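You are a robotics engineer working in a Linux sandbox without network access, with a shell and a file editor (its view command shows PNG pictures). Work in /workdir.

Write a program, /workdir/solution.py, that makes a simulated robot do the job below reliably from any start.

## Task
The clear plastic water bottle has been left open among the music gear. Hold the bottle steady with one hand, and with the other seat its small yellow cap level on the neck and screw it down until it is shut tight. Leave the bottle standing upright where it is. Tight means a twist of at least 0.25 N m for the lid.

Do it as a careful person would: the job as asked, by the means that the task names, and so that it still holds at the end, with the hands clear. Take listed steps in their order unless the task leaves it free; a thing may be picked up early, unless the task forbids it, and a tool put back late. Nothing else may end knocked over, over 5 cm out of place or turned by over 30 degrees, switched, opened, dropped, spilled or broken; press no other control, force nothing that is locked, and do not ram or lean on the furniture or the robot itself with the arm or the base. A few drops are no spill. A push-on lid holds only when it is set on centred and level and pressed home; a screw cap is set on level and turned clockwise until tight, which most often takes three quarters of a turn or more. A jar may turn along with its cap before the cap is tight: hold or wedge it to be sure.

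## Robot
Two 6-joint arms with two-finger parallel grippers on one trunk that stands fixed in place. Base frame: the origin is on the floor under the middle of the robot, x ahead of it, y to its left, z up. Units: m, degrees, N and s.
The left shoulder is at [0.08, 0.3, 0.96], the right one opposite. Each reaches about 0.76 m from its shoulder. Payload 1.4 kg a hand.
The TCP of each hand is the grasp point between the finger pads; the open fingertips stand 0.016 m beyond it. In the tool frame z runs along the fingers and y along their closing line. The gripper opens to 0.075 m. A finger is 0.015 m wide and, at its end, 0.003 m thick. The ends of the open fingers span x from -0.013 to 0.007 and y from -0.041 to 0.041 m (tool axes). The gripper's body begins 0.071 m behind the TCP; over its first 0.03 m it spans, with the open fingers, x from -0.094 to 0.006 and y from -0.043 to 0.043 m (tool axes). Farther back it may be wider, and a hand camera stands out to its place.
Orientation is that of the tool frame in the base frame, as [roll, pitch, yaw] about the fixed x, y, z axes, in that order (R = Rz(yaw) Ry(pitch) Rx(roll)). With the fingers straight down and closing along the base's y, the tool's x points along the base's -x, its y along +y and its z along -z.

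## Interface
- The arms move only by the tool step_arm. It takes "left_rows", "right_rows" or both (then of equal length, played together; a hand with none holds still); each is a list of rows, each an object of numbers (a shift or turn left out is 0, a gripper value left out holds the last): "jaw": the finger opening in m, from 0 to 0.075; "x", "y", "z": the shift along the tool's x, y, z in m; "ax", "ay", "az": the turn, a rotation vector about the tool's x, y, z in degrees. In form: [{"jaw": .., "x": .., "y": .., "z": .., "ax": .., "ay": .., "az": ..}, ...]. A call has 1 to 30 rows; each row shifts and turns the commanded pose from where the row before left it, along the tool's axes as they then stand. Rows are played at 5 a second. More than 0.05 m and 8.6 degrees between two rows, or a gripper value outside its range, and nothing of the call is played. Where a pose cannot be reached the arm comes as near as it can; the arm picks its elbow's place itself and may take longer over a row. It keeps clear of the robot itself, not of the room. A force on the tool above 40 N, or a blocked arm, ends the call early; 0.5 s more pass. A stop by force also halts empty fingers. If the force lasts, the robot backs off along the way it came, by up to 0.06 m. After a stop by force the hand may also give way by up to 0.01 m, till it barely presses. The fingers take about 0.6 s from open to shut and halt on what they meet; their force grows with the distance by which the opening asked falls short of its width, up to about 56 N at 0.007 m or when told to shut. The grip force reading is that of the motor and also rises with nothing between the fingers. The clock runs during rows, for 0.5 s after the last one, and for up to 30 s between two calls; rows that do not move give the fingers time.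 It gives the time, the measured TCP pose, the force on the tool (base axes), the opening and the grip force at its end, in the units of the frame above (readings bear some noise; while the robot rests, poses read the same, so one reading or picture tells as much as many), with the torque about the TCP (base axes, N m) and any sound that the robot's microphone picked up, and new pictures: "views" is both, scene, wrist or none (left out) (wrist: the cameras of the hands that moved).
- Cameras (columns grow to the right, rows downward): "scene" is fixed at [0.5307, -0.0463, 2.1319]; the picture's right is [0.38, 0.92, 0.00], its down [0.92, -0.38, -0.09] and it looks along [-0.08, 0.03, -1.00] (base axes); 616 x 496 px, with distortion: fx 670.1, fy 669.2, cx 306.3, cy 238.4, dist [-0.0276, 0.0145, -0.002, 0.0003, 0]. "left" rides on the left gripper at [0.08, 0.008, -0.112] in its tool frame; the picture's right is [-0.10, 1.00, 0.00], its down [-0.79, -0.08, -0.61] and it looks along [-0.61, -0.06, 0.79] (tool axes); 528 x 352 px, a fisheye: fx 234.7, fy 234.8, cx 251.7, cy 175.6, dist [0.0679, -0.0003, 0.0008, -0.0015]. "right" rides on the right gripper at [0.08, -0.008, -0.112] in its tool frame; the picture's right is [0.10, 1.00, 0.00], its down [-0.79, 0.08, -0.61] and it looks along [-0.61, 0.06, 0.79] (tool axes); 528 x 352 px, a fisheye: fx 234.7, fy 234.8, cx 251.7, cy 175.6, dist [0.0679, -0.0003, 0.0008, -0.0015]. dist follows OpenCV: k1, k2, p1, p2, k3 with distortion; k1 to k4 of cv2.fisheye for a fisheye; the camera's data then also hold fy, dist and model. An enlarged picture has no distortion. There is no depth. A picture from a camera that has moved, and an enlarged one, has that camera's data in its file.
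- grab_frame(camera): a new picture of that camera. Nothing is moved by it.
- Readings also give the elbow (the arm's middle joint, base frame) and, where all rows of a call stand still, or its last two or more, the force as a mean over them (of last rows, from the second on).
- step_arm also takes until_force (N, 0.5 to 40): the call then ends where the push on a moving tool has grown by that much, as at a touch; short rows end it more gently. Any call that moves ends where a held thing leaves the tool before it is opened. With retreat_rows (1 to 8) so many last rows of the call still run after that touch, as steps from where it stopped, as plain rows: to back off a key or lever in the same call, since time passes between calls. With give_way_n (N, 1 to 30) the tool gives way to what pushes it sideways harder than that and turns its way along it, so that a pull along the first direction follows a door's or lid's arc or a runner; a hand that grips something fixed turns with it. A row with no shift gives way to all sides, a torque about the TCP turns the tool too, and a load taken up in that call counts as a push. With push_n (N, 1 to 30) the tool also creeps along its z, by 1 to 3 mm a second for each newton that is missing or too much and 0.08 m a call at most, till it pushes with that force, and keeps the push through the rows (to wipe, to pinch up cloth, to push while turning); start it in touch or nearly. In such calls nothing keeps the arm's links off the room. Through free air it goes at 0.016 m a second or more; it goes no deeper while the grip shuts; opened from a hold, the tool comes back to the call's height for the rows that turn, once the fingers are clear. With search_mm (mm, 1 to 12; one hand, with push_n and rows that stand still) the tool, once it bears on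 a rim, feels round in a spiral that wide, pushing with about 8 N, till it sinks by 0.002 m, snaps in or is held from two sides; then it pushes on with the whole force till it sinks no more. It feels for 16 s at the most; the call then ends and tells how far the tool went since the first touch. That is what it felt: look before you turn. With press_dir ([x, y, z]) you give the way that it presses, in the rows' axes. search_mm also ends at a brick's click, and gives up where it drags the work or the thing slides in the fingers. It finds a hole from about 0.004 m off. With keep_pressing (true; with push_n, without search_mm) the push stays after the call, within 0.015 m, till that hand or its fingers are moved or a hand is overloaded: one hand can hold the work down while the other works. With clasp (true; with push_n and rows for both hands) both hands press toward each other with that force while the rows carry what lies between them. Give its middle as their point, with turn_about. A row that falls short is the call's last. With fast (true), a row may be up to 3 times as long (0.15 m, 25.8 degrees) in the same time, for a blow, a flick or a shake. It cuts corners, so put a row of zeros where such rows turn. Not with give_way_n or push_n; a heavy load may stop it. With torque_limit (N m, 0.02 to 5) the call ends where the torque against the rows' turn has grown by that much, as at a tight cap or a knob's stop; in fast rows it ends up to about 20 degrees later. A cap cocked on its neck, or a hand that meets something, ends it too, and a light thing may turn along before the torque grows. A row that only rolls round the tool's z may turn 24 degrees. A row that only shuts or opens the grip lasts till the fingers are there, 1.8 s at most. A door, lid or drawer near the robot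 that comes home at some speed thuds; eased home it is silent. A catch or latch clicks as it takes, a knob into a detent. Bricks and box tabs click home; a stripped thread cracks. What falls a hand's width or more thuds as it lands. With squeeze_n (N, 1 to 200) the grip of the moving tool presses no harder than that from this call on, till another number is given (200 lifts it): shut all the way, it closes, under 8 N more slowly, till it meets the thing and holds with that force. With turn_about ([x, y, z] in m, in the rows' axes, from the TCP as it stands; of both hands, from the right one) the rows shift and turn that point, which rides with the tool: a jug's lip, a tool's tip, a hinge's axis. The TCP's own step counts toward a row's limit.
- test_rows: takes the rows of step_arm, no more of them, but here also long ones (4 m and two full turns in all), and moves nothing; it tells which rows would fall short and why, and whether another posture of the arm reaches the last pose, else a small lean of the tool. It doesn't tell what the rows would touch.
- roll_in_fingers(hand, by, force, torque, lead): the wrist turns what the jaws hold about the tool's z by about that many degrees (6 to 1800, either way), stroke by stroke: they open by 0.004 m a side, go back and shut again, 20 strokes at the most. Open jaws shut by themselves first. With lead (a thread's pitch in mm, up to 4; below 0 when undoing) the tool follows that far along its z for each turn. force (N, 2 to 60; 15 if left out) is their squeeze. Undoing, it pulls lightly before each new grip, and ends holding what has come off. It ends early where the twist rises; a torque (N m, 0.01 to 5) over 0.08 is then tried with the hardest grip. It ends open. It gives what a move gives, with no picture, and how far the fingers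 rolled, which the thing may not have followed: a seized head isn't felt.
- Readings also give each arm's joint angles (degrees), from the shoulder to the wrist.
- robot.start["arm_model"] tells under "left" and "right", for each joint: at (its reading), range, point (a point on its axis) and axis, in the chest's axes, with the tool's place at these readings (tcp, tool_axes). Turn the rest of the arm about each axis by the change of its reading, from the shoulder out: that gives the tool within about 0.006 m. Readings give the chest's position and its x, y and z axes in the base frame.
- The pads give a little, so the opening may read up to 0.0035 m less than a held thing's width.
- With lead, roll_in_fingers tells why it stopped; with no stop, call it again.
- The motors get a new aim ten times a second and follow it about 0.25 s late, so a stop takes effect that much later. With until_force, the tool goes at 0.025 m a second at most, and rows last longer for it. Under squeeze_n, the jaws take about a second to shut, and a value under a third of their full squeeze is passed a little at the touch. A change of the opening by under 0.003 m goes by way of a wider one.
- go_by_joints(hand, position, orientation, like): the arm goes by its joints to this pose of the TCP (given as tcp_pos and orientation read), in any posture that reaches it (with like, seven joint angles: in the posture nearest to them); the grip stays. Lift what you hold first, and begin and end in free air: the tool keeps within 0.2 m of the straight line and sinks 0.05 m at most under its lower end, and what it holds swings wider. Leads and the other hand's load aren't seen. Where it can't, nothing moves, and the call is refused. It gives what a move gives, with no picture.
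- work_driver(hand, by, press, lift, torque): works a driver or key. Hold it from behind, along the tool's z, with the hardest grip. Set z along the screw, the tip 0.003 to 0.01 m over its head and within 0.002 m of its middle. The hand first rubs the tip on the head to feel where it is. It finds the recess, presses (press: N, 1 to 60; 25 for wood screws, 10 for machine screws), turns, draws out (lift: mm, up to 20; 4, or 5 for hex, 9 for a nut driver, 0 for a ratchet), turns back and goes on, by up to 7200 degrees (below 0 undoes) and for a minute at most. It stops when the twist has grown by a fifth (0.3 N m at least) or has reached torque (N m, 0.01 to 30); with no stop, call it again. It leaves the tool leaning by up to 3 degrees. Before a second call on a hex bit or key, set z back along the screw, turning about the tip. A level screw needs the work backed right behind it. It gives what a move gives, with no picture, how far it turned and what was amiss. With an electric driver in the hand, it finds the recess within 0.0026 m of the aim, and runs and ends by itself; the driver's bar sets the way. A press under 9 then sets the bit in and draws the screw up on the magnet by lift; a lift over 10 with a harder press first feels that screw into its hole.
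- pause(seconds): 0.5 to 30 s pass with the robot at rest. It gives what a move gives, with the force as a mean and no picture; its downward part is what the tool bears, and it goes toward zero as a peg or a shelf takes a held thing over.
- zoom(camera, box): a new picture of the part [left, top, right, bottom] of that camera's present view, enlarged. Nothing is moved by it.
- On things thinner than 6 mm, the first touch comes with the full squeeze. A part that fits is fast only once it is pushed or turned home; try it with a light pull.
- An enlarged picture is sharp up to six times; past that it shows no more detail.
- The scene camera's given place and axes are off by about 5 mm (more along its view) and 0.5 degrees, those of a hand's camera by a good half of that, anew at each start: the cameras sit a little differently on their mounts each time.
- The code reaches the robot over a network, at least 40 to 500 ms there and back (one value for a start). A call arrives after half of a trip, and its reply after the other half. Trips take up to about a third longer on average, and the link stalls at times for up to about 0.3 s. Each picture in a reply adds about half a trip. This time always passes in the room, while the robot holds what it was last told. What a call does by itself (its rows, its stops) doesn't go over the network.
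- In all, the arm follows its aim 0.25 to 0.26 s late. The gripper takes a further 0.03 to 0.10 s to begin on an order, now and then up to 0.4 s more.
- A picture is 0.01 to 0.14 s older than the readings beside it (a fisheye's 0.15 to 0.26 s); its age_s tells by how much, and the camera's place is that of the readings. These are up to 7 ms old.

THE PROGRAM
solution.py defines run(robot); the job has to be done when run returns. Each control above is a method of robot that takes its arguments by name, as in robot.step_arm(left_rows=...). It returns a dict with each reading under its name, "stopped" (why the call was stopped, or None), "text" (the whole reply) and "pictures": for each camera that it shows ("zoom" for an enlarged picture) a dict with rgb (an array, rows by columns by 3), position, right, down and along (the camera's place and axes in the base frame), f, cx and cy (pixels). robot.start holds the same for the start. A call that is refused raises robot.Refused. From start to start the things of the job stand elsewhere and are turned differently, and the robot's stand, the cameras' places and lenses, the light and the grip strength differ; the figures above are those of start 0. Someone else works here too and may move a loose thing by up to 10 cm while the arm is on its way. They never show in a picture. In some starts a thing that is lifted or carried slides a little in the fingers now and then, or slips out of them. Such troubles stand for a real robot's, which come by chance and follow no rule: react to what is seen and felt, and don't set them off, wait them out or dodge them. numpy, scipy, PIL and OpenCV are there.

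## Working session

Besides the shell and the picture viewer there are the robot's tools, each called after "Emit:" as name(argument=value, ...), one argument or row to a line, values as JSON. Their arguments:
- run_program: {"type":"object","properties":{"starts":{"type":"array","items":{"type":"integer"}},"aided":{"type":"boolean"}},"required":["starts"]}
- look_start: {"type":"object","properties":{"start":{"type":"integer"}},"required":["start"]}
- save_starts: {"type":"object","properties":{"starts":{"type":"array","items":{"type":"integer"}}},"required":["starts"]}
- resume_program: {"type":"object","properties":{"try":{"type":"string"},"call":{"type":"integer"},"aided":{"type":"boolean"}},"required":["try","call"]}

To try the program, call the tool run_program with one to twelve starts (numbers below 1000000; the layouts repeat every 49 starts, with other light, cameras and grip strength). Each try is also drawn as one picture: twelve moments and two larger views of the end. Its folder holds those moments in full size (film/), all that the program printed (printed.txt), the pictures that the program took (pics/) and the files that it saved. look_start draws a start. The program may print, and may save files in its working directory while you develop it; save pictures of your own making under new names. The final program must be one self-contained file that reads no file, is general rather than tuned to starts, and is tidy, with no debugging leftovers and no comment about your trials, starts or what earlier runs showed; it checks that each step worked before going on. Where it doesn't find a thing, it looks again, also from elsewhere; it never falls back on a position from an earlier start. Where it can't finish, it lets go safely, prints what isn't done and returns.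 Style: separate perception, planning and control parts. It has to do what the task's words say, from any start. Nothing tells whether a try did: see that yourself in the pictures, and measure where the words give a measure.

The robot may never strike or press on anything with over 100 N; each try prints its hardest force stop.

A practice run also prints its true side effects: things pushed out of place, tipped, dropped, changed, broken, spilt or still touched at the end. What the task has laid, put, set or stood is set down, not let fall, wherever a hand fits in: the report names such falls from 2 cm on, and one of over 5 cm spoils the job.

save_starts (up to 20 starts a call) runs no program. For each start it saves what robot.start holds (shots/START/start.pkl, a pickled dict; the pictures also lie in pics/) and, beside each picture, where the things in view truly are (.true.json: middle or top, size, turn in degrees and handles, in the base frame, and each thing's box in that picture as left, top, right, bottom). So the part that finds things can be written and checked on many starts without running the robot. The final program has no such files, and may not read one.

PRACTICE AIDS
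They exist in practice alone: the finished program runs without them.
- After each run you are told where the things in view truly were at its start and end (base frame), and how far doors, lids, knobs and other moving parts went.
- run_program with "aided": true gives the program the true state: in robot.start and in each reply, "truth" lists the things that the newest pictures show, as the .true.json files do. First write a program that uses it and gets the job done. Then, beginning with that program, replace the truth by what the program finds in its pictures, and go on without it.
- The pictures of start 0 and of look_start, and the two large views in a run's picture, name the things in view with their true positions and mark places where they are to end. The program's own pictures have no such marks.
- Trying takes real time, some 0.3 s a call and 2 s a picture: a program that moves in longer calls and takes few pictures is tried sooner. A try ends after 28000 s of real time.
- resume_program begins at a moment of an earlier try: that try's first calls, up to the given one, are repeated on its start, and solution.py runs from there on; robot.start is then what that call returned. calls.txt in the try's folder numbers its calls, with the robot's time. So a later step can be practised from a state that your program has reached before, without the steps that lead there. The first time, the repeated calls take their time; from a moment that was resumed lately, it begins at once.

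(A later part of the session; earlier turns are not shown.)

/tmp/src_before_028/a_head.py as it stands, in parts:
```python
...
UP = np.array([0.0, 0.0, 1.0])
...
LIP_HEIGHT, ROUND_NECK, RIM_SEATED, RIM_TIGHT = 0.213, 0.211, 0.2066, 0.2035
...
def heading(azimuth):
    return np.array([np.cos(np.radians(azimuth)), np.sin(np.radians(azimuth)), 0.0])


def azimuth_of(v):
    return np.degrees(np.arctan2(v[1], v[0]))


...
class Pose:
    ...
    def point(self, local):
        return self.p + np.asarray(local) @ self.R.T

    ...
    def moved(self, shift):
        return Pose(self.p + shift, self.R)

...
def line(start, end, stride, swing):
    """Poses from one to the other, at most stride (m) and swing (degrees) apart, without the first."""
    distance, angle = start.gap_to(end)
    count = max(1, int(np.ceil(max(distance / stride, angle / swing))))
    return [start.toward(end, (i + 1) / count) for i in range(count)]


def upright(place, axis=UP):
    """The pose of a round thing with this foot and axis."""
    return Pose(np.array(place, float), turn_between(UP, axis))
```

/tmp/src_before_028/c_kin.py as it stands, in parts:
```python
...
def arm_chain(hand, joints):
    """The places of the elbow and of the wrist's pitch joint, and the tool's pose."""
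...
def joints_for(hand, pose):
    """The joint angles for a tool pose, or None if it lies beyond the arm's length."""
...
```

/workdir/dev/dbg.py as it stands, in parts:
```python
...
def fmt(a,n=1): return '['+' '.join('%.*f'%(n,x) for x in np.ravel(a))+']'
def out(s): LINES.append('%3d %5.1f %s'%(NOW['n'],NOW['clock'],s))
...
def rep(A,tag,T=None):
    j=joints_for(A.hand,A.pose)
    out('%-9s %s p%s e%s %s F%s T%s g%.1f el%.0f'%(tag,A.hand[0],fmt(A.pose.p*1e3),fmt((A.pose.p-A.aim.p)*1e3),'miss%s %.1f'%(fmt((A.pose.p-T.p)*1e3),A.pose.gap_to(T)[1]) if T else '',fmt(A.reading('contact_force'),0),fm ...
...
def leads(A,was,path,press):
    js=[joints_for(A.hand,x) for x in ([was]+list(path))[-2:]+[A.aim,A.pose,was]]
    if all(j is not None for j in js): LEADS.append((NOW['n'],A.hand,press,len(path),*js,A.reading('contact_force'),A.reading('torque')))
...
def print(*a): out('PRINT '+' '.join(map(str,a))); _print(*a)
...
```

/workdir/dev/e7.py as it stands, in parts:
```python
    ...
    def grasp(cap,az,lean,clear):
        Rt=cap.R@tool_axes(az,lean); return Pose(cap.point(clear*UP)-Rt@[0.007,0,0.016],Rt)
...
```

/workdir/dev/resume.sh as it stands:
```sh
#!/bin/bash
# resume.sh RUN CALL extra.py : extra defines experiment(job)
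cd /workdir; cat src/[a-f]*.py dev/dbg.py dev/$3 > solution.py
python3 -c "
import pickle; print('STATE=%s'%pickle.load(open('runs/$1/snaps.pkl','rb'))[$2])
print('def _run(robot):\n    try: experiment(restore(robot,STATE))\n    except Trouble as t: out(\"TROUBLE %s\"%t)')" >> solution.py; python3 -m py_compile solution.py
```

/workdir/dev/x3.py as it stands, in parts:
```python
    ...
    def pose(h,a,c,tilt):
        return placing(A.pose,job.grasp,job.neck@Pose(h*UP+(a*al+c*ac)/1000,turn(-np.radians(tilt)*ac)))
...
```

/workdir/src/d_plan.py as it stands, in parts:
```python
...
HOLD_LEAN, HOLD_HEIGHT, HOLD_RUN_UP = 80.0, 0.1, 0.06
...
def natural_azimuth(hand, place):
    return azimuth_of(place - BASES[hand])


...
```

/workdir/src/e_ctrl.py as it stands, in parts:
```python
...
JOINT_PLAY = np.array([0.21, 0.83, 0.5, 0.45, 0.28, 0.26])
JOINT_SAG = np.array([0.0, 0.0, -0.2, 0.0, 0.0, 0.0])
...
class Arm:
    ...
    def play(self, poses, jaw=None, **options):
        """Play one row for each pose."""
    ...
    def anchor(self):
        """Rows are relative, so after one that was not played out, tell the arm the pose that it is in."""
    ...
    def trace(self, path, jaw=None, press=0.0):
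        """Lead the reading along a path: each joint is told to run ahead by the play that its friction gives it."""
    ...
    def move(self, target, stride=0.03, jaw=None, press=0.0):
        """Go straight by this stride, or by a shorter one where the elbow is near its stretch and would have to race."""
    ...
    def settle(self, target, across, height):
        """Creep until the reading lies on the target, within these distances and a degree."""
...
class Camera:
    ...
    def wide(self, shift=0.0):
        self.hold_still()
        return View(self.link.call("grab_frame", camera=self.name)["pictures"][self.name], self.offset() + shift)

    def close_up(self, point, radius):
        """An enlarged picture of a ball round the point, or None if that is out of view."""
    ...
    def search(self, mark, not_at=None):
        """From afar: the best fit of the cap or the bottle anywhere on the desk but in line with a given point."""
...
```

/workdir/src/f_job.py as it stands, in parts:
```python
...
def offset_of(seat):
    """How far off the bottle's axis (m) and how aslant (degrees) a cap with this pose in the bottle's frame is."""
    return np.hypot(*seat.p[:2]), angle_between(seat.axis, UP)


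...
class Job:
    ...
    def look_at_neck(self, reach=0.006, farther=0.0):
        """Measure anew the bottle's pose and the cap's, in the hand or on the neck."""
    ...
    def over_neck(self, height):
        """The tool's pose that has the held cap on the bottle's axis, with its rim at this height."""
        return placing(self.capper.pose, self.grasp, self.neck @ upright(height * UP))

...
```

```bash
cd /workdir && python3 - <<'EOF'
import pickle,glob,re,numpy as np
np.set_printoptions(precision=2,suppress=True,linewidth=200)
for d in sorted(glob.glob('runs/028_*')+glob.glob('runs/034_*')):
    L=pickle.load(open(d+'/leads.pkl','rb'))
    for h in('left','right'):
        M=[l for l in L if l[1]==h and l[2]==0 and l[7][2]>25]
        if len(M)<8: continue
        s=''
        for j in range(6):
            lead=np.array([l[6][j]-l[7][j] for l in M]); mv=np.array([l[7][j]-l[8][j] for l in M]); last=np.array([l[5][j]-l[4][j] for l in M])
            up=lead[(mv>1)&(last>0)]; dn=lead[(mv<-1)&(last<0)]
            s+=' | %5.2f %4.2f'%((np.median(up)+np.median(dn))/2,(np.median(up)-np.median(dn))/2) if len(up) and len(dn) else ' |           '
        print(d[5:].ljust(14),h[0],'%3d'%len(M),s)
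arr=lambda l:[np.array(x.split(),float) for x in re.findall(r'\[([^]]*)\]',l)]
print('offset when seated: along view, across')
for d in sorted(glob.glob('runs/02[2-8]_*')):
    try: T=open(d+'/trace.txt').read().split('\n')
    except OSError: continue
    az=None; R=[]
    for l in T:
        w=l.split()
        if len(w)>6 and w[2]=='stroke' and 'az' in w: az=np.radians(float(w[w.index('az')+1]))
        if len(w)>3 and w[2]=='turn': az=None
        if len(w)>3 and w[2]=='neck' and az is not None:
            p=arr(l)[0]
            if p[2]<210.8 and p[2]>205.5: R.append([p[0]*np.cos(az)+p[1]*np.sin(az),-p[0]*np.sin(az)+p[1]*np.cos(az)])
    if R: print(d[5:].ljust(16),' '.join('(%.1f %.1f)'%tuple(r) for r in R[:9]))
EOF
```

```text
028_start1000  l  45  | -0.10 0.18 |  0.01 0.74 | -0.25 0.33 |  0.03 0.31 | -0.11 0.37 | -0.02 0.21
028_start1000  r 160  | -0.01 0.25 | -0.54 0.73 |  0.68 0.29 | -0.33 0.34 | -0.04 0.46 |  0.01 0.33
028_start19    l  39  |  0.03 0.16 |  0.10 0.57 | -0.34 0.37 | -0.02 0.49 |  0.01 0.34 |  0.06 0.20
028_start19    r  26  | -0.02 0.19 |  0.03 0.74 | -0.24 0.28 |  0.17 0.39 | -0.05 0.23 |  0.04 0.43
028_start24    l  43  |  0.13 0.20 | -0.05 0.81 | -0.01 0.51 | -0.05 0.41 |  0.17 0.39 |  0.02 0.23
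028_start24    r 156  |  0.07 0.15 | -0.20 0.72 |  0.31 0.38 | -0.38 0.32 |  0.07 0.42 |  0.03 0.28
028_start30    l  40  | -0.10 0.10 | -0.07 0.65 | -0.09 0.34 | -0.09 0.40 | -0.10 0.28 | -0.05 0.21
028_start30    r  31  |  0.08 0.14 |  0.07 0.67 | -0.31 0.29 |  0.16 0.50 | -0.01 0.39 |  0.09 0.19
028_start33    l  28  |  0.08 0.18 |  0.03 0.37 | -0.30 0.37 |  0.06 0.17 |  0.13 0.34 |  0.08 0.23
028_start33    r  11  |            | -0.06 0.38 |  0.28 0.37 | -0.09 0.38 | -0.00 0.42 | -0.24 0.49
028_start39    l  29  | -0.10 0.24 | -0.10 0.76 | -0.09 0.34 | -0.03 0.36 | -0.03 0.38 |  0.04 0.26
028_start39    r  13  |  0.03 0.08 |  0.04 0.50 | -0.10 0.46 | -0.11 0.46 |  0.16 0.32 | -0.03 0.17
028_start41    l  29  |  0.01 0.22 | -0.07 0.59 |  0.21 0.20 | -0.08 0.30 |  0.02 0.32 |  0.09 0.38
028_start41    r  17  | -0.04 0.19 |  0.18 0.69 | -0.06 0.41 | -0.03 0.41 | -0.05 0.27 |  0.09 0.30
028_start8     l  37  |  0.05 0.19 | -0.22 0.86 |  0.10 0.45 | -0.11 0.24 |  0.13 0.42 |  0.05 0.29
028_start8     r  21  |  0.08 0.12 | -0.10 0.83 | -0.10 0.41 | -0.06 0.54 | -0.00 0.27 | -0.05 0.39
034_start24    r  67  |            |  0.06 0.45 | -0.18 0.60 |  0.34 0.32 |  0.21 0.23 |           
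offset when seated: along view, across
023_start10041   (-0.4 -0.3) (0.5 0.1) (0.3 0.1)
023_start11017   (1.7 0.6) (0.5 -0.0) (0.6 0.1)
023_start2006    (0.6 0.2) (1.4 0.1) (0.1 0.1)
023_start3008    (2.6 0.1) (1.6 0.2) (2.1 0.5)
023_start5024    (0.7 0.1) (0.2 0.1)
023_start8033    (1.3 -0.2) (0.9 0.1) (-0.0 0.1)
025_start29      (1.3 -0.3) (3.3 -0.3) (2.5 -0.1)
026_start29      (3.2 -0.3) (2.3 -0.2)
028_start19      (1.6 -0.1) (1.7 -0.1) (2.0 -0.1)
028_start24      (-0.4 0.0) (-1.5 0.1) (-1.3 0.1)
028_start30      (-0.2 0.0) (1.2 0.1) (0.4 -0.0)
028_start39      (-0.3 0.8) (1.2 0.1) (1.9 0.0)
028_start41      (2.0 -0.1) (0.8 -0.1)
028_start8       (1.7 -0.1) (2.4 -0.3) (1.7 0.1)
```

```bash
cd /workdir && python3 - <<'EOF'
import pickle,glob,re,numpy as np
arr=lambda l:[np.array(x.split(),float) for x in re.findall(r'\[([^]]*)\]',l)]
print('measured - true offset: along view, across')
for d in sorted(glob.glob('runs/02[2-9]_*')+glob.glob('runs/03*')):
    try: T=open(d+'/trace.txt').read().split('\n')
    except OSError: continue
    az=np.radians(69) if d[5:8]>'030' else None; R=[]; S=[]
    for l in T:
        w=l.split()
        if len(w)>6 and w[2]=='stroke' and 'az' in w: az=np.radians(float(w[w.index('az')+1]))
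        if len(w)>3 and w[2]=='turn': az=None
        if len(w)>3 and w[2]=='neck' and az is not None and ' w[' in l and ' l[' in l:
            a=arr(l); p=a[0]; b=np.array(re.search(r' w\[([^]]*)',l)[1].split(),float); c=np.array(re.search(r' l\[([^]]*)',l)[1].split(),float)
            e=p-(c-b); e=[e[0]*np.cos(az)+e[1]*np.sin(az),-e[0]*np.sin(az)+e[1]*np.cos(az)]
            if 213<p[2]<222: R.append(e)
            if 205.5<p[2]<210.8: S.append(e)
    f=lambda R:'n%3d mean %5.1f %5.1f sd %.1f %.1f'%(len(R),*np.mean(R,0),*np.std(R,0)) if R else ''
    if R: print(d[5:].ljust(16),f(R),'   seated',f(S))
EOF
cat dev/show.py | head -30; python3 -c "
import pickle
L=pickle.load(open('/workdir/runs/034_start24/log.pkl','rb')); print([(n,list(r['pictures'])) for n,r in L[:8]]); print([t for t in L[5][1]['truth'] if t['name'] in('lid','water bottle')])"
```

```text
measured - true offset: along view, across
025_start29      n  1 mean   1.2   0.4 sd 0.0 0.0    seated n  3 mean   2.6   0.1 sd 0.5 0.5
026_start29      n  1 mean   0.9  -0.2 sd 0.0 0.0    seated n  2 mean   2.8  -0.2 sd 0.4 0.1
028_start1000    n 44 mean  -0.4   0.3 sd 0.5 0.4    seated 
028_start19      n  3 mean   1.8  -0.4 sd 0.5 0.4    seated n  3 mean   1.8  -0.1 sd 0.1 0.0
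028_start24      n 59 mean  -0.6   0.3 sd 0.7 0.4    seated n  3 mean  -1.5   0.3 sd 0.8 0.5
028_start30      n  2 mean   0.8  -0.0 sd 0.1 0.2    seated n  3 mean   0.5   0.0 sd 0.8 0.0
028_start39      n  1 mean   1.5  -0.8 sd 0.0 0.0    seated n  3 mean   1.6   0.0 sd 0.6 0.1
028_start41      n  2 mean   1.2   0.0 sd 0.5 0.1    seated n  2 mean   1.4  -0.6 sd 0.6 0.5
028_start8       n  1 mean   2.3  -0.6 sd 0.0 0.0    seated n  3 mean   2.3  -0.0 sd 0.4 0.2
029_start33      n  2 mean   0.7   0.3 sd 0.1 0.4    seated 
030_start24      n  1 mean  -0.7  -0.3 sd 0.0 0.0    seated 
031_start24      n  2 mean  -0.8  -0.4 sd 0.1 0.2    seated n  1 mean   3.3  -1.6 sd 0.0 0.0
import sys,pickle,numpy as np,cv2,glob
# usage: show.py out ncols scale run:call,call ...
out=sys.argv[1]; n=int(sys.argv[2]); sc=float(sys.argv[3]); ims=[]; cache={}
for a in sys.argv[4:]:
    run,tags=a.split(':')
    if run not in cache: cache[run]=pickle.load(open(f'runs/{run}/log.pkl','rb'))
    for tag in tags.split(','):
      for t,r in cache[run]:
        if t==tag:
            for k,p in r['pictures'].items():
                im=cv2.imdecode(p['rgb'],1)[...,::-1]; f=sc*500/max(im.shape); im=cv2.resize(im,None,fx=f,fy=f,interpolation=cv2.INTER_AREA)
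                if p['position'][2]<1.4 and p['down'][2]>0: im=im[::-1,::-1]
                im=np.ascontiguousarray(im); cv2.putText(im,run[4:]+' '+tag,(5,18),0,0.5,(0,255,0),1); ims.append(im)
H=max(i.shape[0] for i in ims);W=max(i.shape[1] for i in ims)
ims=[cv2.copyMakeBorder(i,0,H-i.shape[0],0,W-i.shape[1],0) for i in ims]
while len(ims)%n: ims.append(np.zeros_like(ims[0]))
cv2.imwrite(out,np.vstack([np.hstack(ims[i:i+n]) for i in range(0,len(ims),n)]))
[('0', ['zoom']), ('1', ['scene']), ('2', ['left']), ('3', ['right']), ('5', ['zoom']), ('6', ['zoom']), ('11', ['zoom']), ('12', ['zoom'])]Traceback (most recent call last):
  File "<string>", line 3, in <module>
    L=pickle.load(open('/workdir/runs/034_start24/log.pkl','rb')); print([(n,list(r['pictures'])) for n,r in L[:8]]); print([t for t in L[5][1]['truth'] if t['name'] in('lid','water bottle')])
                                                                                                                                        ~~~~~~~^^^^^^^^^
TypeError: 'NoneType' object is not iterable
```

```bash
cd /workdir && cat > dev/x4.py <<'EOF'
def experiment(job):
    A=job.capper; H=job.holder
    job.look_at_neck()
    cam=job.cameras[H.hand]
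    cam.wide()
    bottle=upright(H.pose.p-HOLD_HEIGHT*UP)
    cam.close_up(bottle.point(.21*UP),.04)
    job.scene.close_up(job.foot+.21*UP,.04)
    def lags(tag):
        p0=A.pose.moved(.04*UP); q0=joints_for(A.hand,p0); A.move(p0,.01)
        R=[]
        for s in (1,-1,1,-1,1,-1):
            q=q0+s*np.array([2,-2.5,5,-4,3,3]); a=arm_chain(A.hand,q)[2]
            A.play(line(A.aim,a,.004,1.0)+[a]); R.append(q-joints_for(A.hand,A.pose))
        out('%s mid %s half %s'%(tag,fmt(np.mean(R,0),2),fmt((np.mean(R[::2],0)-np.mean(R[1::2],0))/2,2)))
        A.move(p0.moved(-.04*UP+.005*UP),.004)
    lags('before'); A.anchor(); lags('after'); A.anchor(); lags('again')
EOF
dev/resume.sh 030_start24 115 x4.py
```

```text
(no output)
```

Emit:
resume_program(
  try="030_start24",
  call=115,
)

```text
start 24: the program ran to its end; ended at 213 s after 37 calls; force stops 0; side effects: water is still touched; water/cap is still touched; picture: runs/036_start24/film.png
truly, at the start (base frame, m): water bottle middle [0.59, -0.136, 0.856], turned -29.0 degrees; tape record key middle [0.479, 0.306, 0.793], slid to -0.0 (shut 0.0, open 0.002); tape play key middle [0.501, 0.284, 0.793], slid to -0.0 (shut 0.0, open 0.002); tape rewind key middle [0.524, 0.261, 0.793], slid to -0.0 (shut 0.0, open 0.002); cassette middle [0.389, 0.403, 0.756], turned -37.0 degrees; tape stop key middle [0.547, 0.238, 0.793], slid to -0.0 (shut 0.0, open 0.002); tape recorder lid middle [0.57, 0.33, 0.807], turned to -0.0 degrees (shut 0.0, open 100.0); cassette middle [0.456, 0.47, 0.756], turned -46.0 degrees; tape recorder middle [0.587, 0.346, 0.778], turned -45.0 degrees; sponge middle [0.265, 0.506, 0.766]; cassette middle [0.523, 0.537, 0.756], turned -55.0 degrees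; rechargeable battery middle [0.304, 0.575, 0.757], turned -5.0 degrees; marker pen middle [0.696, 0.265, 0.759], turned 40.0 degrees; velvet record brush middle [0.665, 0.127, 0.763], turned -35.0 degrees; rechargeable battery middle [0.324, 0.621, 0.757], turned -35.0 degrees; lid middle [0.651, -0.085, 0.756], turned -45.0 degrees
truly, at the end (base frame, m): water bottle middle [0.59, -0.136, 0.856], turned -29.0 degrees; lid middle [0.589, -0.136, 0.983], turned 32.0 degrees; speed switch middle [0.853, -0.059, 0.806], slid to 0.0 (shut 0.0, open 0.03); velvet record brush middle [0.665, 0.127, 0.763], turned -35.0 degrees; record player start key middle [0.923, -0.117, 0.802], slid to -0.0 (shut 0.0, open 0.002); record player volume knob middle [0.949, -0.143, 0.808], turned to -140.0 degrees (shut -140.0, open 140.0); platter middle [0.904, 0.055, 0.807], turned to -0.0 degrees (shut 0.0, open 360.0); record player middle [0.926, 0.021, 0.804], turned -45.0 degrees; tape stop key middle [0.547, 0.238, 0.793], slid to -0.0 (shut 0.0, open 0.002); tape rewind key middle [0.524, 0.261, 0.793], slid to -0.0 (shut 0.0, open 0.002); marker pen middle [0.696, 0.265, 0.759], turned 40.0 degrees; tape play key middle [0.501, 0.284, 0.793], slid to -0.0 (shut 0.0, open 0.002); tonearm middle [1.025, -0.036, 0.848], turned to 13.9 degrees (shut 14.0, open -2.0)
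truly, parts that move: tape record key slides from 0 (shut) to 2 (open) mm: -0 at the start, -0 to -0 on the way, -0 at the end; tape play key slides from 0 (shut) to 2 (open) mm: -0 at the start, -0 to -0 on the way, -0 at the end; tape rewind key slides from 0 (shut) to 2 (open) mm: -0 at the start, -0 to -0 on the way, -0 at the end; tape stop key slides from 0 (shut) to 2 (open) mm: -0 at the start, -0 to -0 on the way, -0 at the end; tape recorder lid turns from 0 (shut) to 100 (open) degrees: -0 at the start, -0 to -0 on the way, -0 at the end; speed switch slides from 0 (shut) to 30 (open) mm: 0 at the start, 0 to 0 on the way, 0 at the end; record player start key slides from 0 (shut) to 2 (open) mm: -0 at the start, -0 to -0 on the way, -0 at the end; record player volume knob turns from -140 (shut) to 140 (open) degrees: -140 at the start, -140 to -140 on the way, -140 at the end
calls 37 clock 212.7
```

```bash
cd /workdir; cat runs/036_start24/trace.txt | cut -c1-190; python3 dev/show.py /tmp/a.png 3 1.1 036_start24:6,7,8,9
```

```text
  5 146.9 fit ring_outline 0.971 [597.1 -137.5 751.8] [-0.2 -0.1 -0.0] [-1.2 1.6]
  6 146.9 fit cap_side_outline 0.923 [592.5 -131.2 967.3] [0.1 -0.1 -0.4] [-0.9 1.4]
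  6 146.9 neck [-0.1 0.2 215.7] [0.4 -0.2] h [12.3 -1.7 8.8] | 
 16 163.5 before mid [0.00 0.33 -1.23 0.68 0.01 0.00] half [0.22 -1.13 0.97 -0.71 0.55 0.33]
 18 169.0 rest [0.0 0.0 0.1]
 19 169.8 anchored [-0.4 -0.5 0.0]
 26 185.1 after mid [-0.02 -0.06 -0.21 -0.09 -0.05 0.09] half [0.23 -1.08 0.89 -0.65 0.52 0.28]
 28 191.1 rest [0.0 0.1 0.0]
 29 192.0 anchored [-0.9 -1.0 -0.9]
 36 207.4 again mid [0.00 0.07 -0.47 0.20 -0.08 -0.07] half [0.17 -0.80 0.37 -0.46 0.37 0.30]
```

View /tmp/a.png

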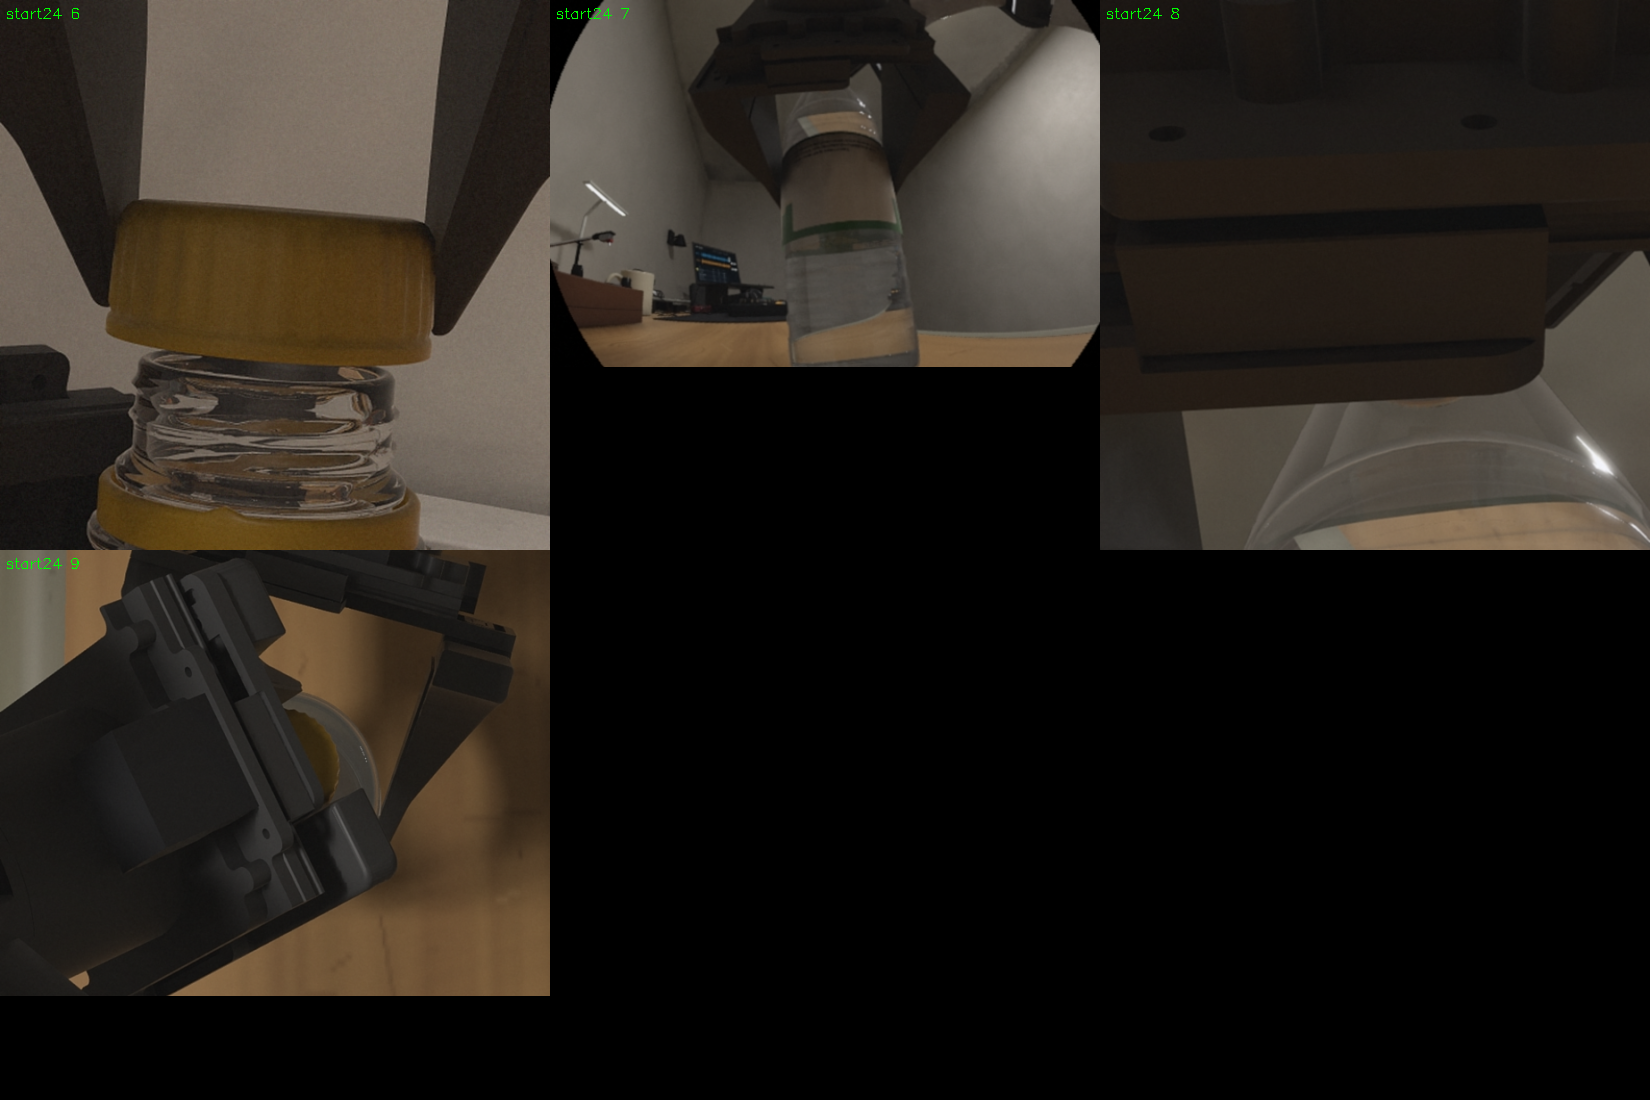

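```bash
cd /workdir && cat > dev/x3.py <<'EOF'
JOINT_FINE = np.array([0.04, 9, 9, 0.11, 9, 9])
def turns_to(hand, tool, point, goal):
    joints, turns = joints_for(hand, tool), np.zeros(6)
    slopes = [arm_chain(hand, joints + step)[2].point(point) - tool.point(point) for step in np.eye(6)[[0, 1, 3]]]
    turns[[0, 1, 3]] = np.linalg.solve(np.transpose(slopes), goal - tool.point(point))
    return turns
def take_aim(self, point, goal):
    wanted = joints_for(self.hand, self.pose) + JOINT_SAG + turns_to(self.hand, self.pose, point, goal) * (JOINT_FINE < 1)
    lead = np.zeros(6); log=[]
    for k in range(20):
        turns = turns_to(self.hand, self.pose, point, goal)
        way = np.sign(turns) * (np.abs(turns) > JOINT_FINE)
        lead = way * np.maximum(way * lead + 0.2 * JOINT_PLAY, 0.6 * JOINT_PLAY)
        log.append('%.2f/%.2f'%(turns[0],turns[3]))
        aim = arm_chain(self.hand, wanted + lead)[2]
        self.play(line(self.aim, aim, 0.004, 2.0) + [aim])
        if not way.any(): break
    out('aiming '+' '.join(log))
def dip(self, point, goal):
    told = joints_for(self.hand, self.aim)
    t = turns_to(self.hand, self.pose, point, goal)[1] + JOINT_PLAY[1]
    self.play([arm_chain(self.hand, told + a * np.eye(6)[1])[2] for a in np.append(np.arange(0.3, t, 0.12), t)])
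def experiment(job):
    A=job.capper
    A.move(A.pose.moved(.01*UP),.004); A.anchor()
    job.look_at_neck()
    az=(natural_azimuth(A.hand,job.neck.p)+azimuth_of(A.pose.axis))/2
    al,ac=heading(az),heading(az+90)
    out('slide az %.0f'%az)
    def state():
        s=job.seat; return '(%.1f %.1f %.1f t%.1f)'%(s.p@al*1e3,s.p@ac*1e3,s.p[2]*1e3,offset_of(s)[1])
    for a,c in TRIALS:
        off=(a*al+c*ac)/1000
        t=job.over_neck(LIP_HEIGHT+.006).moved(off); A.move(t,.004); A.settle(t,.002,.0025); job.look_at_neck()
        log=[state()]
        take_aim(A,job.grasp.p,job.neck.point(LIP_HEIGHT*UP+off)); job.look_at_neck(); log.append(state())
        dip(A,job.grasp.p,job.neck.point((LIP_HEIGHT-.005)*UP+off))
        rep(A,'seated'); job.look_at_neck(); log.append(state())
        out('RESULT want(%.1f %.1f) '%(a,c)+' '.join(log))
        A.move(A.pose.moved((LIP_HEIGHT+.01-job.seat.p[2])*job.neck.axis),.003); job.look_at_neck()
TRIALS=[(a,c) for a in (-1,0,-2,-3) for c in (0,-1,1,2)]
EOF
dev/resume.sh 030_start24 115 x3.py
```

```text
(no output)
```

Emit:
resume_program(
  try="030_start24",
  call=115,
)

```text
start 24: the program ran to its end; ended at 651 s after 513 calls; force stops 0; side effects: water is still touched; water/cap is still touched; picture: runs/037_start24/film.png
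truly, at the start (base frame, m): water bottle middle [0.59, -0.136, 0.856], turned -29.0 degrees; tape record key middle [0.479, 0.306, 0.793], slid to -0.0 (shut 0.0, open 0.002); tape play key middle [0.501, 0.284, 0.793], slid to -0.0 (shut 0.0, open 0.002); tape rewind key middle [0.524, 0.261, 0.793], slid to -0.0 (shut 0.0, open 0.002); cassette middle [0.389, 0.403, 0.756], turned -37.0 degrees; tape stop key middle [0.547, 0.238, 0.793], slid to -0.0 (shut 0.0, open 0.002); tape recorder lid middle [0.57, 0.33, 0.807], turned to -0.0 degrees (shut 0.0, open 100.0); cassette middle [0.456, 0.47, 0.756], turned -46.0 degrees; tape recorder middle [0.587, 0.346, 0.778], turned -45.0 degrees; sponge middle [0.265, 0.506, 0.766]; cassette middle [0.523, 0.537, 0.756], turned -55.0 degrees; rechargeable battery middle [0.304, 0.575, 0.757], turned -5.0 degrees; marker pen middle [0.696, 0.265, 0.759], turned 40.0 degrees; velvet record brush middle [0.665, 0.127, 0.763], turned -35.0 degrees; rechargeable battery middle [0.324, 0.621, 0.757], turned -35.0 degrees; lid middle [0.651, -0.085, 0.756], turned -45.0 degrees
truly, at the end (base frame, m): water bottle middle [0.576, -0.149, 0.857], turned -32.0 degrees; lid middle [0.573, -0.148, 0.964], turned 21.0 degrees; speed switch middle [0.853, -0.059, 0.806], slid to 0.0 (shut 0.0, open 0.03); velvet record brush middle [0.665, 0.127, 0.763], turned -35.0 degrees; record player start key middle [0.923, -0.117, 0.802], slid to -0.0 (shut 0.0, open 0.002); record player volume knob middle [0.949, -0.143, 0.808], turned to -140.0 degrees (shut -140.0, open 140.0); platter middle [0.904, 0.055, 0.807], turned to -0.0 degrees (shut 0.0, open 360.0); tape stop key middle [0.547, 0.238, 0.793], slid to -0.0 (shut 0.0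, open 0.002); record player middle [0.926, 0.021, 0.804], turned -45.0 degrees; tape rewind key middle [0.524, 0.261, 0.793], slid to -0.0 (shut 0.0, open 0.002); tape play key middle [0.501, 0.284, 0.793], slid to -0.0 (shut 0.0, open 0.002); marker pen middle [0.696, 0.265, 0.759], turned 40.0 degrees
truly, parts that move: tape record key slides from 0 (shut) to 2 (open) mm: -0 at the start, -0 to -0 on the way, -0 at the end; tape play key slides from 0 (shut) to 2 (open) mm: -0 at the start, -0 to -0 on the way, -0 at the end; tape rewind key slides from 0 (shut) to 2 (open) mm: -0 at the start, -0 to -0 on the way, -0 at the end; tape stop key slides from 0 (shut) to 2 (open) mm: -0 at the start, -0 to -0 on the way, -0 at the end; tape recorder lid turns from 0 (shut) to 100 (open) degrees: -0 at the start, -0 to -0 on the way, -0 at the end; speed switch slides from 0 (shut) to 30 (open) mm: 0 at the start, 0 to 0 on the way, 0 at the end; record player start key slides from 0 (shut) to 2 (open) mm: -0 at the start, -0 to -0 on the way, -0 at the end; record player volume knob turns from -140 (shut) to 140 (open) degrees: -140 at the start, -140 to -140 on the way, -140 at the end
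calls 513 clock 650.2
```

```bash
cd /workdir; grep 'RESULT\|TROUBLE\|slide az\|aiming' runs/037_start24/trace.txt | cut -c1-230
```

```text
 10 151.8 slide az 43
 18 160.2 aiming -0.07/0.18 -0.02/-0.39 -0.06/-0.26 0.01/-0.05
 25 166.8 RESULT want(-1.0 0.0) (-0.2 0.1 217.4 t0.3) (-0.2 -0.6 218.8 t0.3) (0.0 0.0 207.0 t0.5)
 43 185.7 aiming -0.08/0.07 -0.06/-0.20 -0.01/0.46 -0.08/-0.02 -0.02/0.33 -0.08/-0.04 0.00/-0.25 -0.08/0.09 -0.02/0.13 -0.02/-0.05
 50 192.3 RESULT want(-1.0 -1.0) (-0.5 -0.5 216.7 t0.2) (-0.9 -1.8 218.4 t0.3) (0.1 -1.9 213.2 t0.8)
 66 208.8 aiming -0.03/0.17 0.00/-0.19 -0.04/0.44 -0.00/-0.30 -0.02/0.22 -0.01/0.21 -0.00/-0.53 0.01/0.02
 73 215.2 RESULT want(-1.0 1.0) (-0.4 0.8 216.2 t0.2) (-0.9 0.8 217.3 t0.3) (0.2 0.5 213.5 t0.5)
 87 228.6 aiming -0.12/0.15 -0.03/-0.36 -0.05/0.20 -0.01/-0.41 -0.05/-0.00 0.00/0.01
 94 234.7 RESULT want(-1.0 2.0) (-0.1 2.6 216.3 t1.9) (-0.8 2.7 214.9 t0.5) (0.4 2.2 213.0 t1.9)
113 254.6 aiming -0.19/-0.00 -0.15/0.17 -0.12/-0.02 -0.10/-0.04 0.01/-0.25 -0.10/-0.16 -0.04/-0.18 -0.12/0.17 -0.07/-0.41 -0.03/0.01
120 260.9 RESULT want(0.0 0.0) (0.7 1.6 216.9 t0.8) (0.3 -0.2 216.4 t0.4) (0.0 0.0 210.1 t0.7)
134 275.1 aiming -0.02/-0.06
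141 280.6 RESULT want(0.0 -1.0) (-0.2 -0.8 215.5 t0.6) (-0.3 -0.7 211.1 t1.2) (0.0 -0.0 209.7 t0.6)
163 303.5 aiming -0.05/-0.27 -0.02/0.13 -0.01/-0.69 -0.04/-0.37 -0.02/0.30 -0.08/-0.10 0.07/0.15 -0.15/-0.08 -0.04/-0.23 -0.07/-0.20 -0.00/-0.15 -0.10/-0.17 0.01/-0.03
170 309.3 RESULT want(0.0 1.0) (-0.7 1.9 217.4 t0.2) (-0.4 0.3 213.3 t0.2) (0.0 0.0 210.2 t0.6)
206 346.9 aiming -0.16/0.07 -0.16/0.35 -0.13/0.35 -0.15/0.27 -0.15/0.27 -0.13/0.25 -0.06/0.22 0.02/0.12 -0.16/0.15 -0.10/0.07 -0.02/-0.25 -0.19/-0.03 -0.05/-0.07 -0.06/-0.07 0.15/-0.12 -0.13/-0.13 -0.03/0.40 -0.02/0.15 -0.02/0.15 
213 352.5 RESULT want(0.0 2.0) (0.9 3.3 213.2 t1.5) (0.4 2.1 213.1 t1.1) (0.5 2.4 213.0 t1.5)
242 382.4 aiming -0.27/-0.43 -0.25/0.28 -0.22/0.25 -0.21/0.24 -0.20/0.20 -0.17/0.20 -0.16/0.13 -0.04/-0.42 -0.13/-0.01 -0.09/0.03 -0.09/0.03 -0.06/0.03 -0.00/-0.02
249 388.1 RESULT want(-2.0 0.0) (-2.2 3.2 213.6 t0.9) (-0.0 0.0 210.8 t0.9) (0.0 0.0 206.8 t1.3)
265 404.6 aiming -0.11/-0.24 -0.11/0.14 -0.09/0.13 -0.11/0.11 -0.07/0.08 -0.08/0.09 -0.02/0.02
272 410.4 RESULT want(-2.0 -1.0) (-2.3 0.3 216.8 t0.8) (-1.5 -1.1 213.4 t1.2) (-2.1 -0.6 213.0 t1.1)
289 427.4 aiming 0.10/-0.32 -0.18/0.31 -0.03/0.15 -0.08/0.16 -0.02/0.14 -0.04/-0.05 0.07/0.15 -0.08/-0.04 -0.01/0.04
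296 432.8 RESULT want(-2.0 1.0) (-3.4 0.7 216.8 t0.4) (-2.1 0.6 211.4 t0.9) (0.0 -0.0 208.2 t0.8)
330 467.9 aiming -0.04/-0.34 -0.18/0.37 -0.14/0.34 -0.14/0.34 -0.07/0.31 -0.08/0.26 -0.05/0.26 -0.03/0.25 -0.13/0.24 -0.04/0.23 -0.12/0.20 -0.12/0.17 -0.03/0.16 -0.17/0.19 -0.17/0.19 -0.13/0.18 -0.11/0.05 0.02/0.05
337 473.5 RESULT want(-2.0 2.0) (-2.9 3.0 214.1 t0.5) (-1.8 2.0 213.0 t0.8) (-0.5 1.2 213.0 t1.0)
373 511.5 aiming -0.27/-0.03 -0.27/0.33 -0.25/0.36 -0.25/0.36 -0.23/0.34 -0.22/0.33 -0.21/0.35 -0.19/0.35 -0.18/0.34 -0.16/0.30 -0.03/-0.34 -0.19/0.31 -0.15/0.28 -0.15/0.28 -0.11/0.27 -0.11/0.27 -0.04/0.21 -0.05/0.22 0.00/-0.37 -0
380 517.4 RESULT want(-3.0 0.0) (-2.0 2.4 213.0 t0.6) (-4.0 0.3 213.2 t0.5) (-2.3 -0.4 213.0 t0.6)
416 555.0 aiming -0.26/0.65 -0.24/0.83 -0.23/0.79 -0.22/0.79 -0.22/0.76 -0.22/0.76 -0.21/0.72 -0.20/0.71 -0.20/0.71 -0.19/0.68 -0.19/0.66 -0.17/0.64 -0.16/0.63 -0.15/0.59 -0.15/0.56 -0.10/0.64 -0.10/0.64 -0.07/0.59 -0.06/0.54 -0.0
423 559.4 RESULT want(-3.0 -1.0) (0.0 0.0 209.9 t0.4) (-0.0 0.0 206.6 t1.6) (0.0 0.0 206.6 t1.7)
459 598.3 aiming -0.08/0.95 -0.17/0.90 -0.14/0.88 -0.14/0.88 -0.13/0.87 -0.13/0.84 -0.14/0.81 -0.08/0.76 -0.08/0.73 -0.08/0.73 -0.07/0.73 -0.04/0.65 -0.04/0.59 -0.04/0.59 -0.05/0.55 -0.04/0.51 -0.22/0.51 -0.16/0.49 -0.16/0.49 -0.1
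466 602.6 RESULT want(-3.0 1.0) (-0.0 0.0 206.8 t1.2) (0.0 0.0 206.3 t2.8) (0.0 -0.0 206.4 t2.1)
502 642.1 aiming 0.01/1.12 -0.21/1.20 -0.11/1.22 -0.12/1.18 -0.12/1.18 -0.05/1.10 -0.01/1.08 -0.23/1.15 -0.16/1.18 -0.08/1.11 -0.11/1.10 -0.03/1.10 -0.13/1.10 -0.11/1.11 -0.04/1.09 -0.09/1.09 -0.09/1.09 -0.03/1.08 -0.11/1.06 -0.05
509 646.3 RESULT want(-3.0 2.0) (0.0 -0.0 206.3 t2.3) (0.0 -0.0 207.0 t0.5) (0.0 0.0 206.9 t0.4)
```

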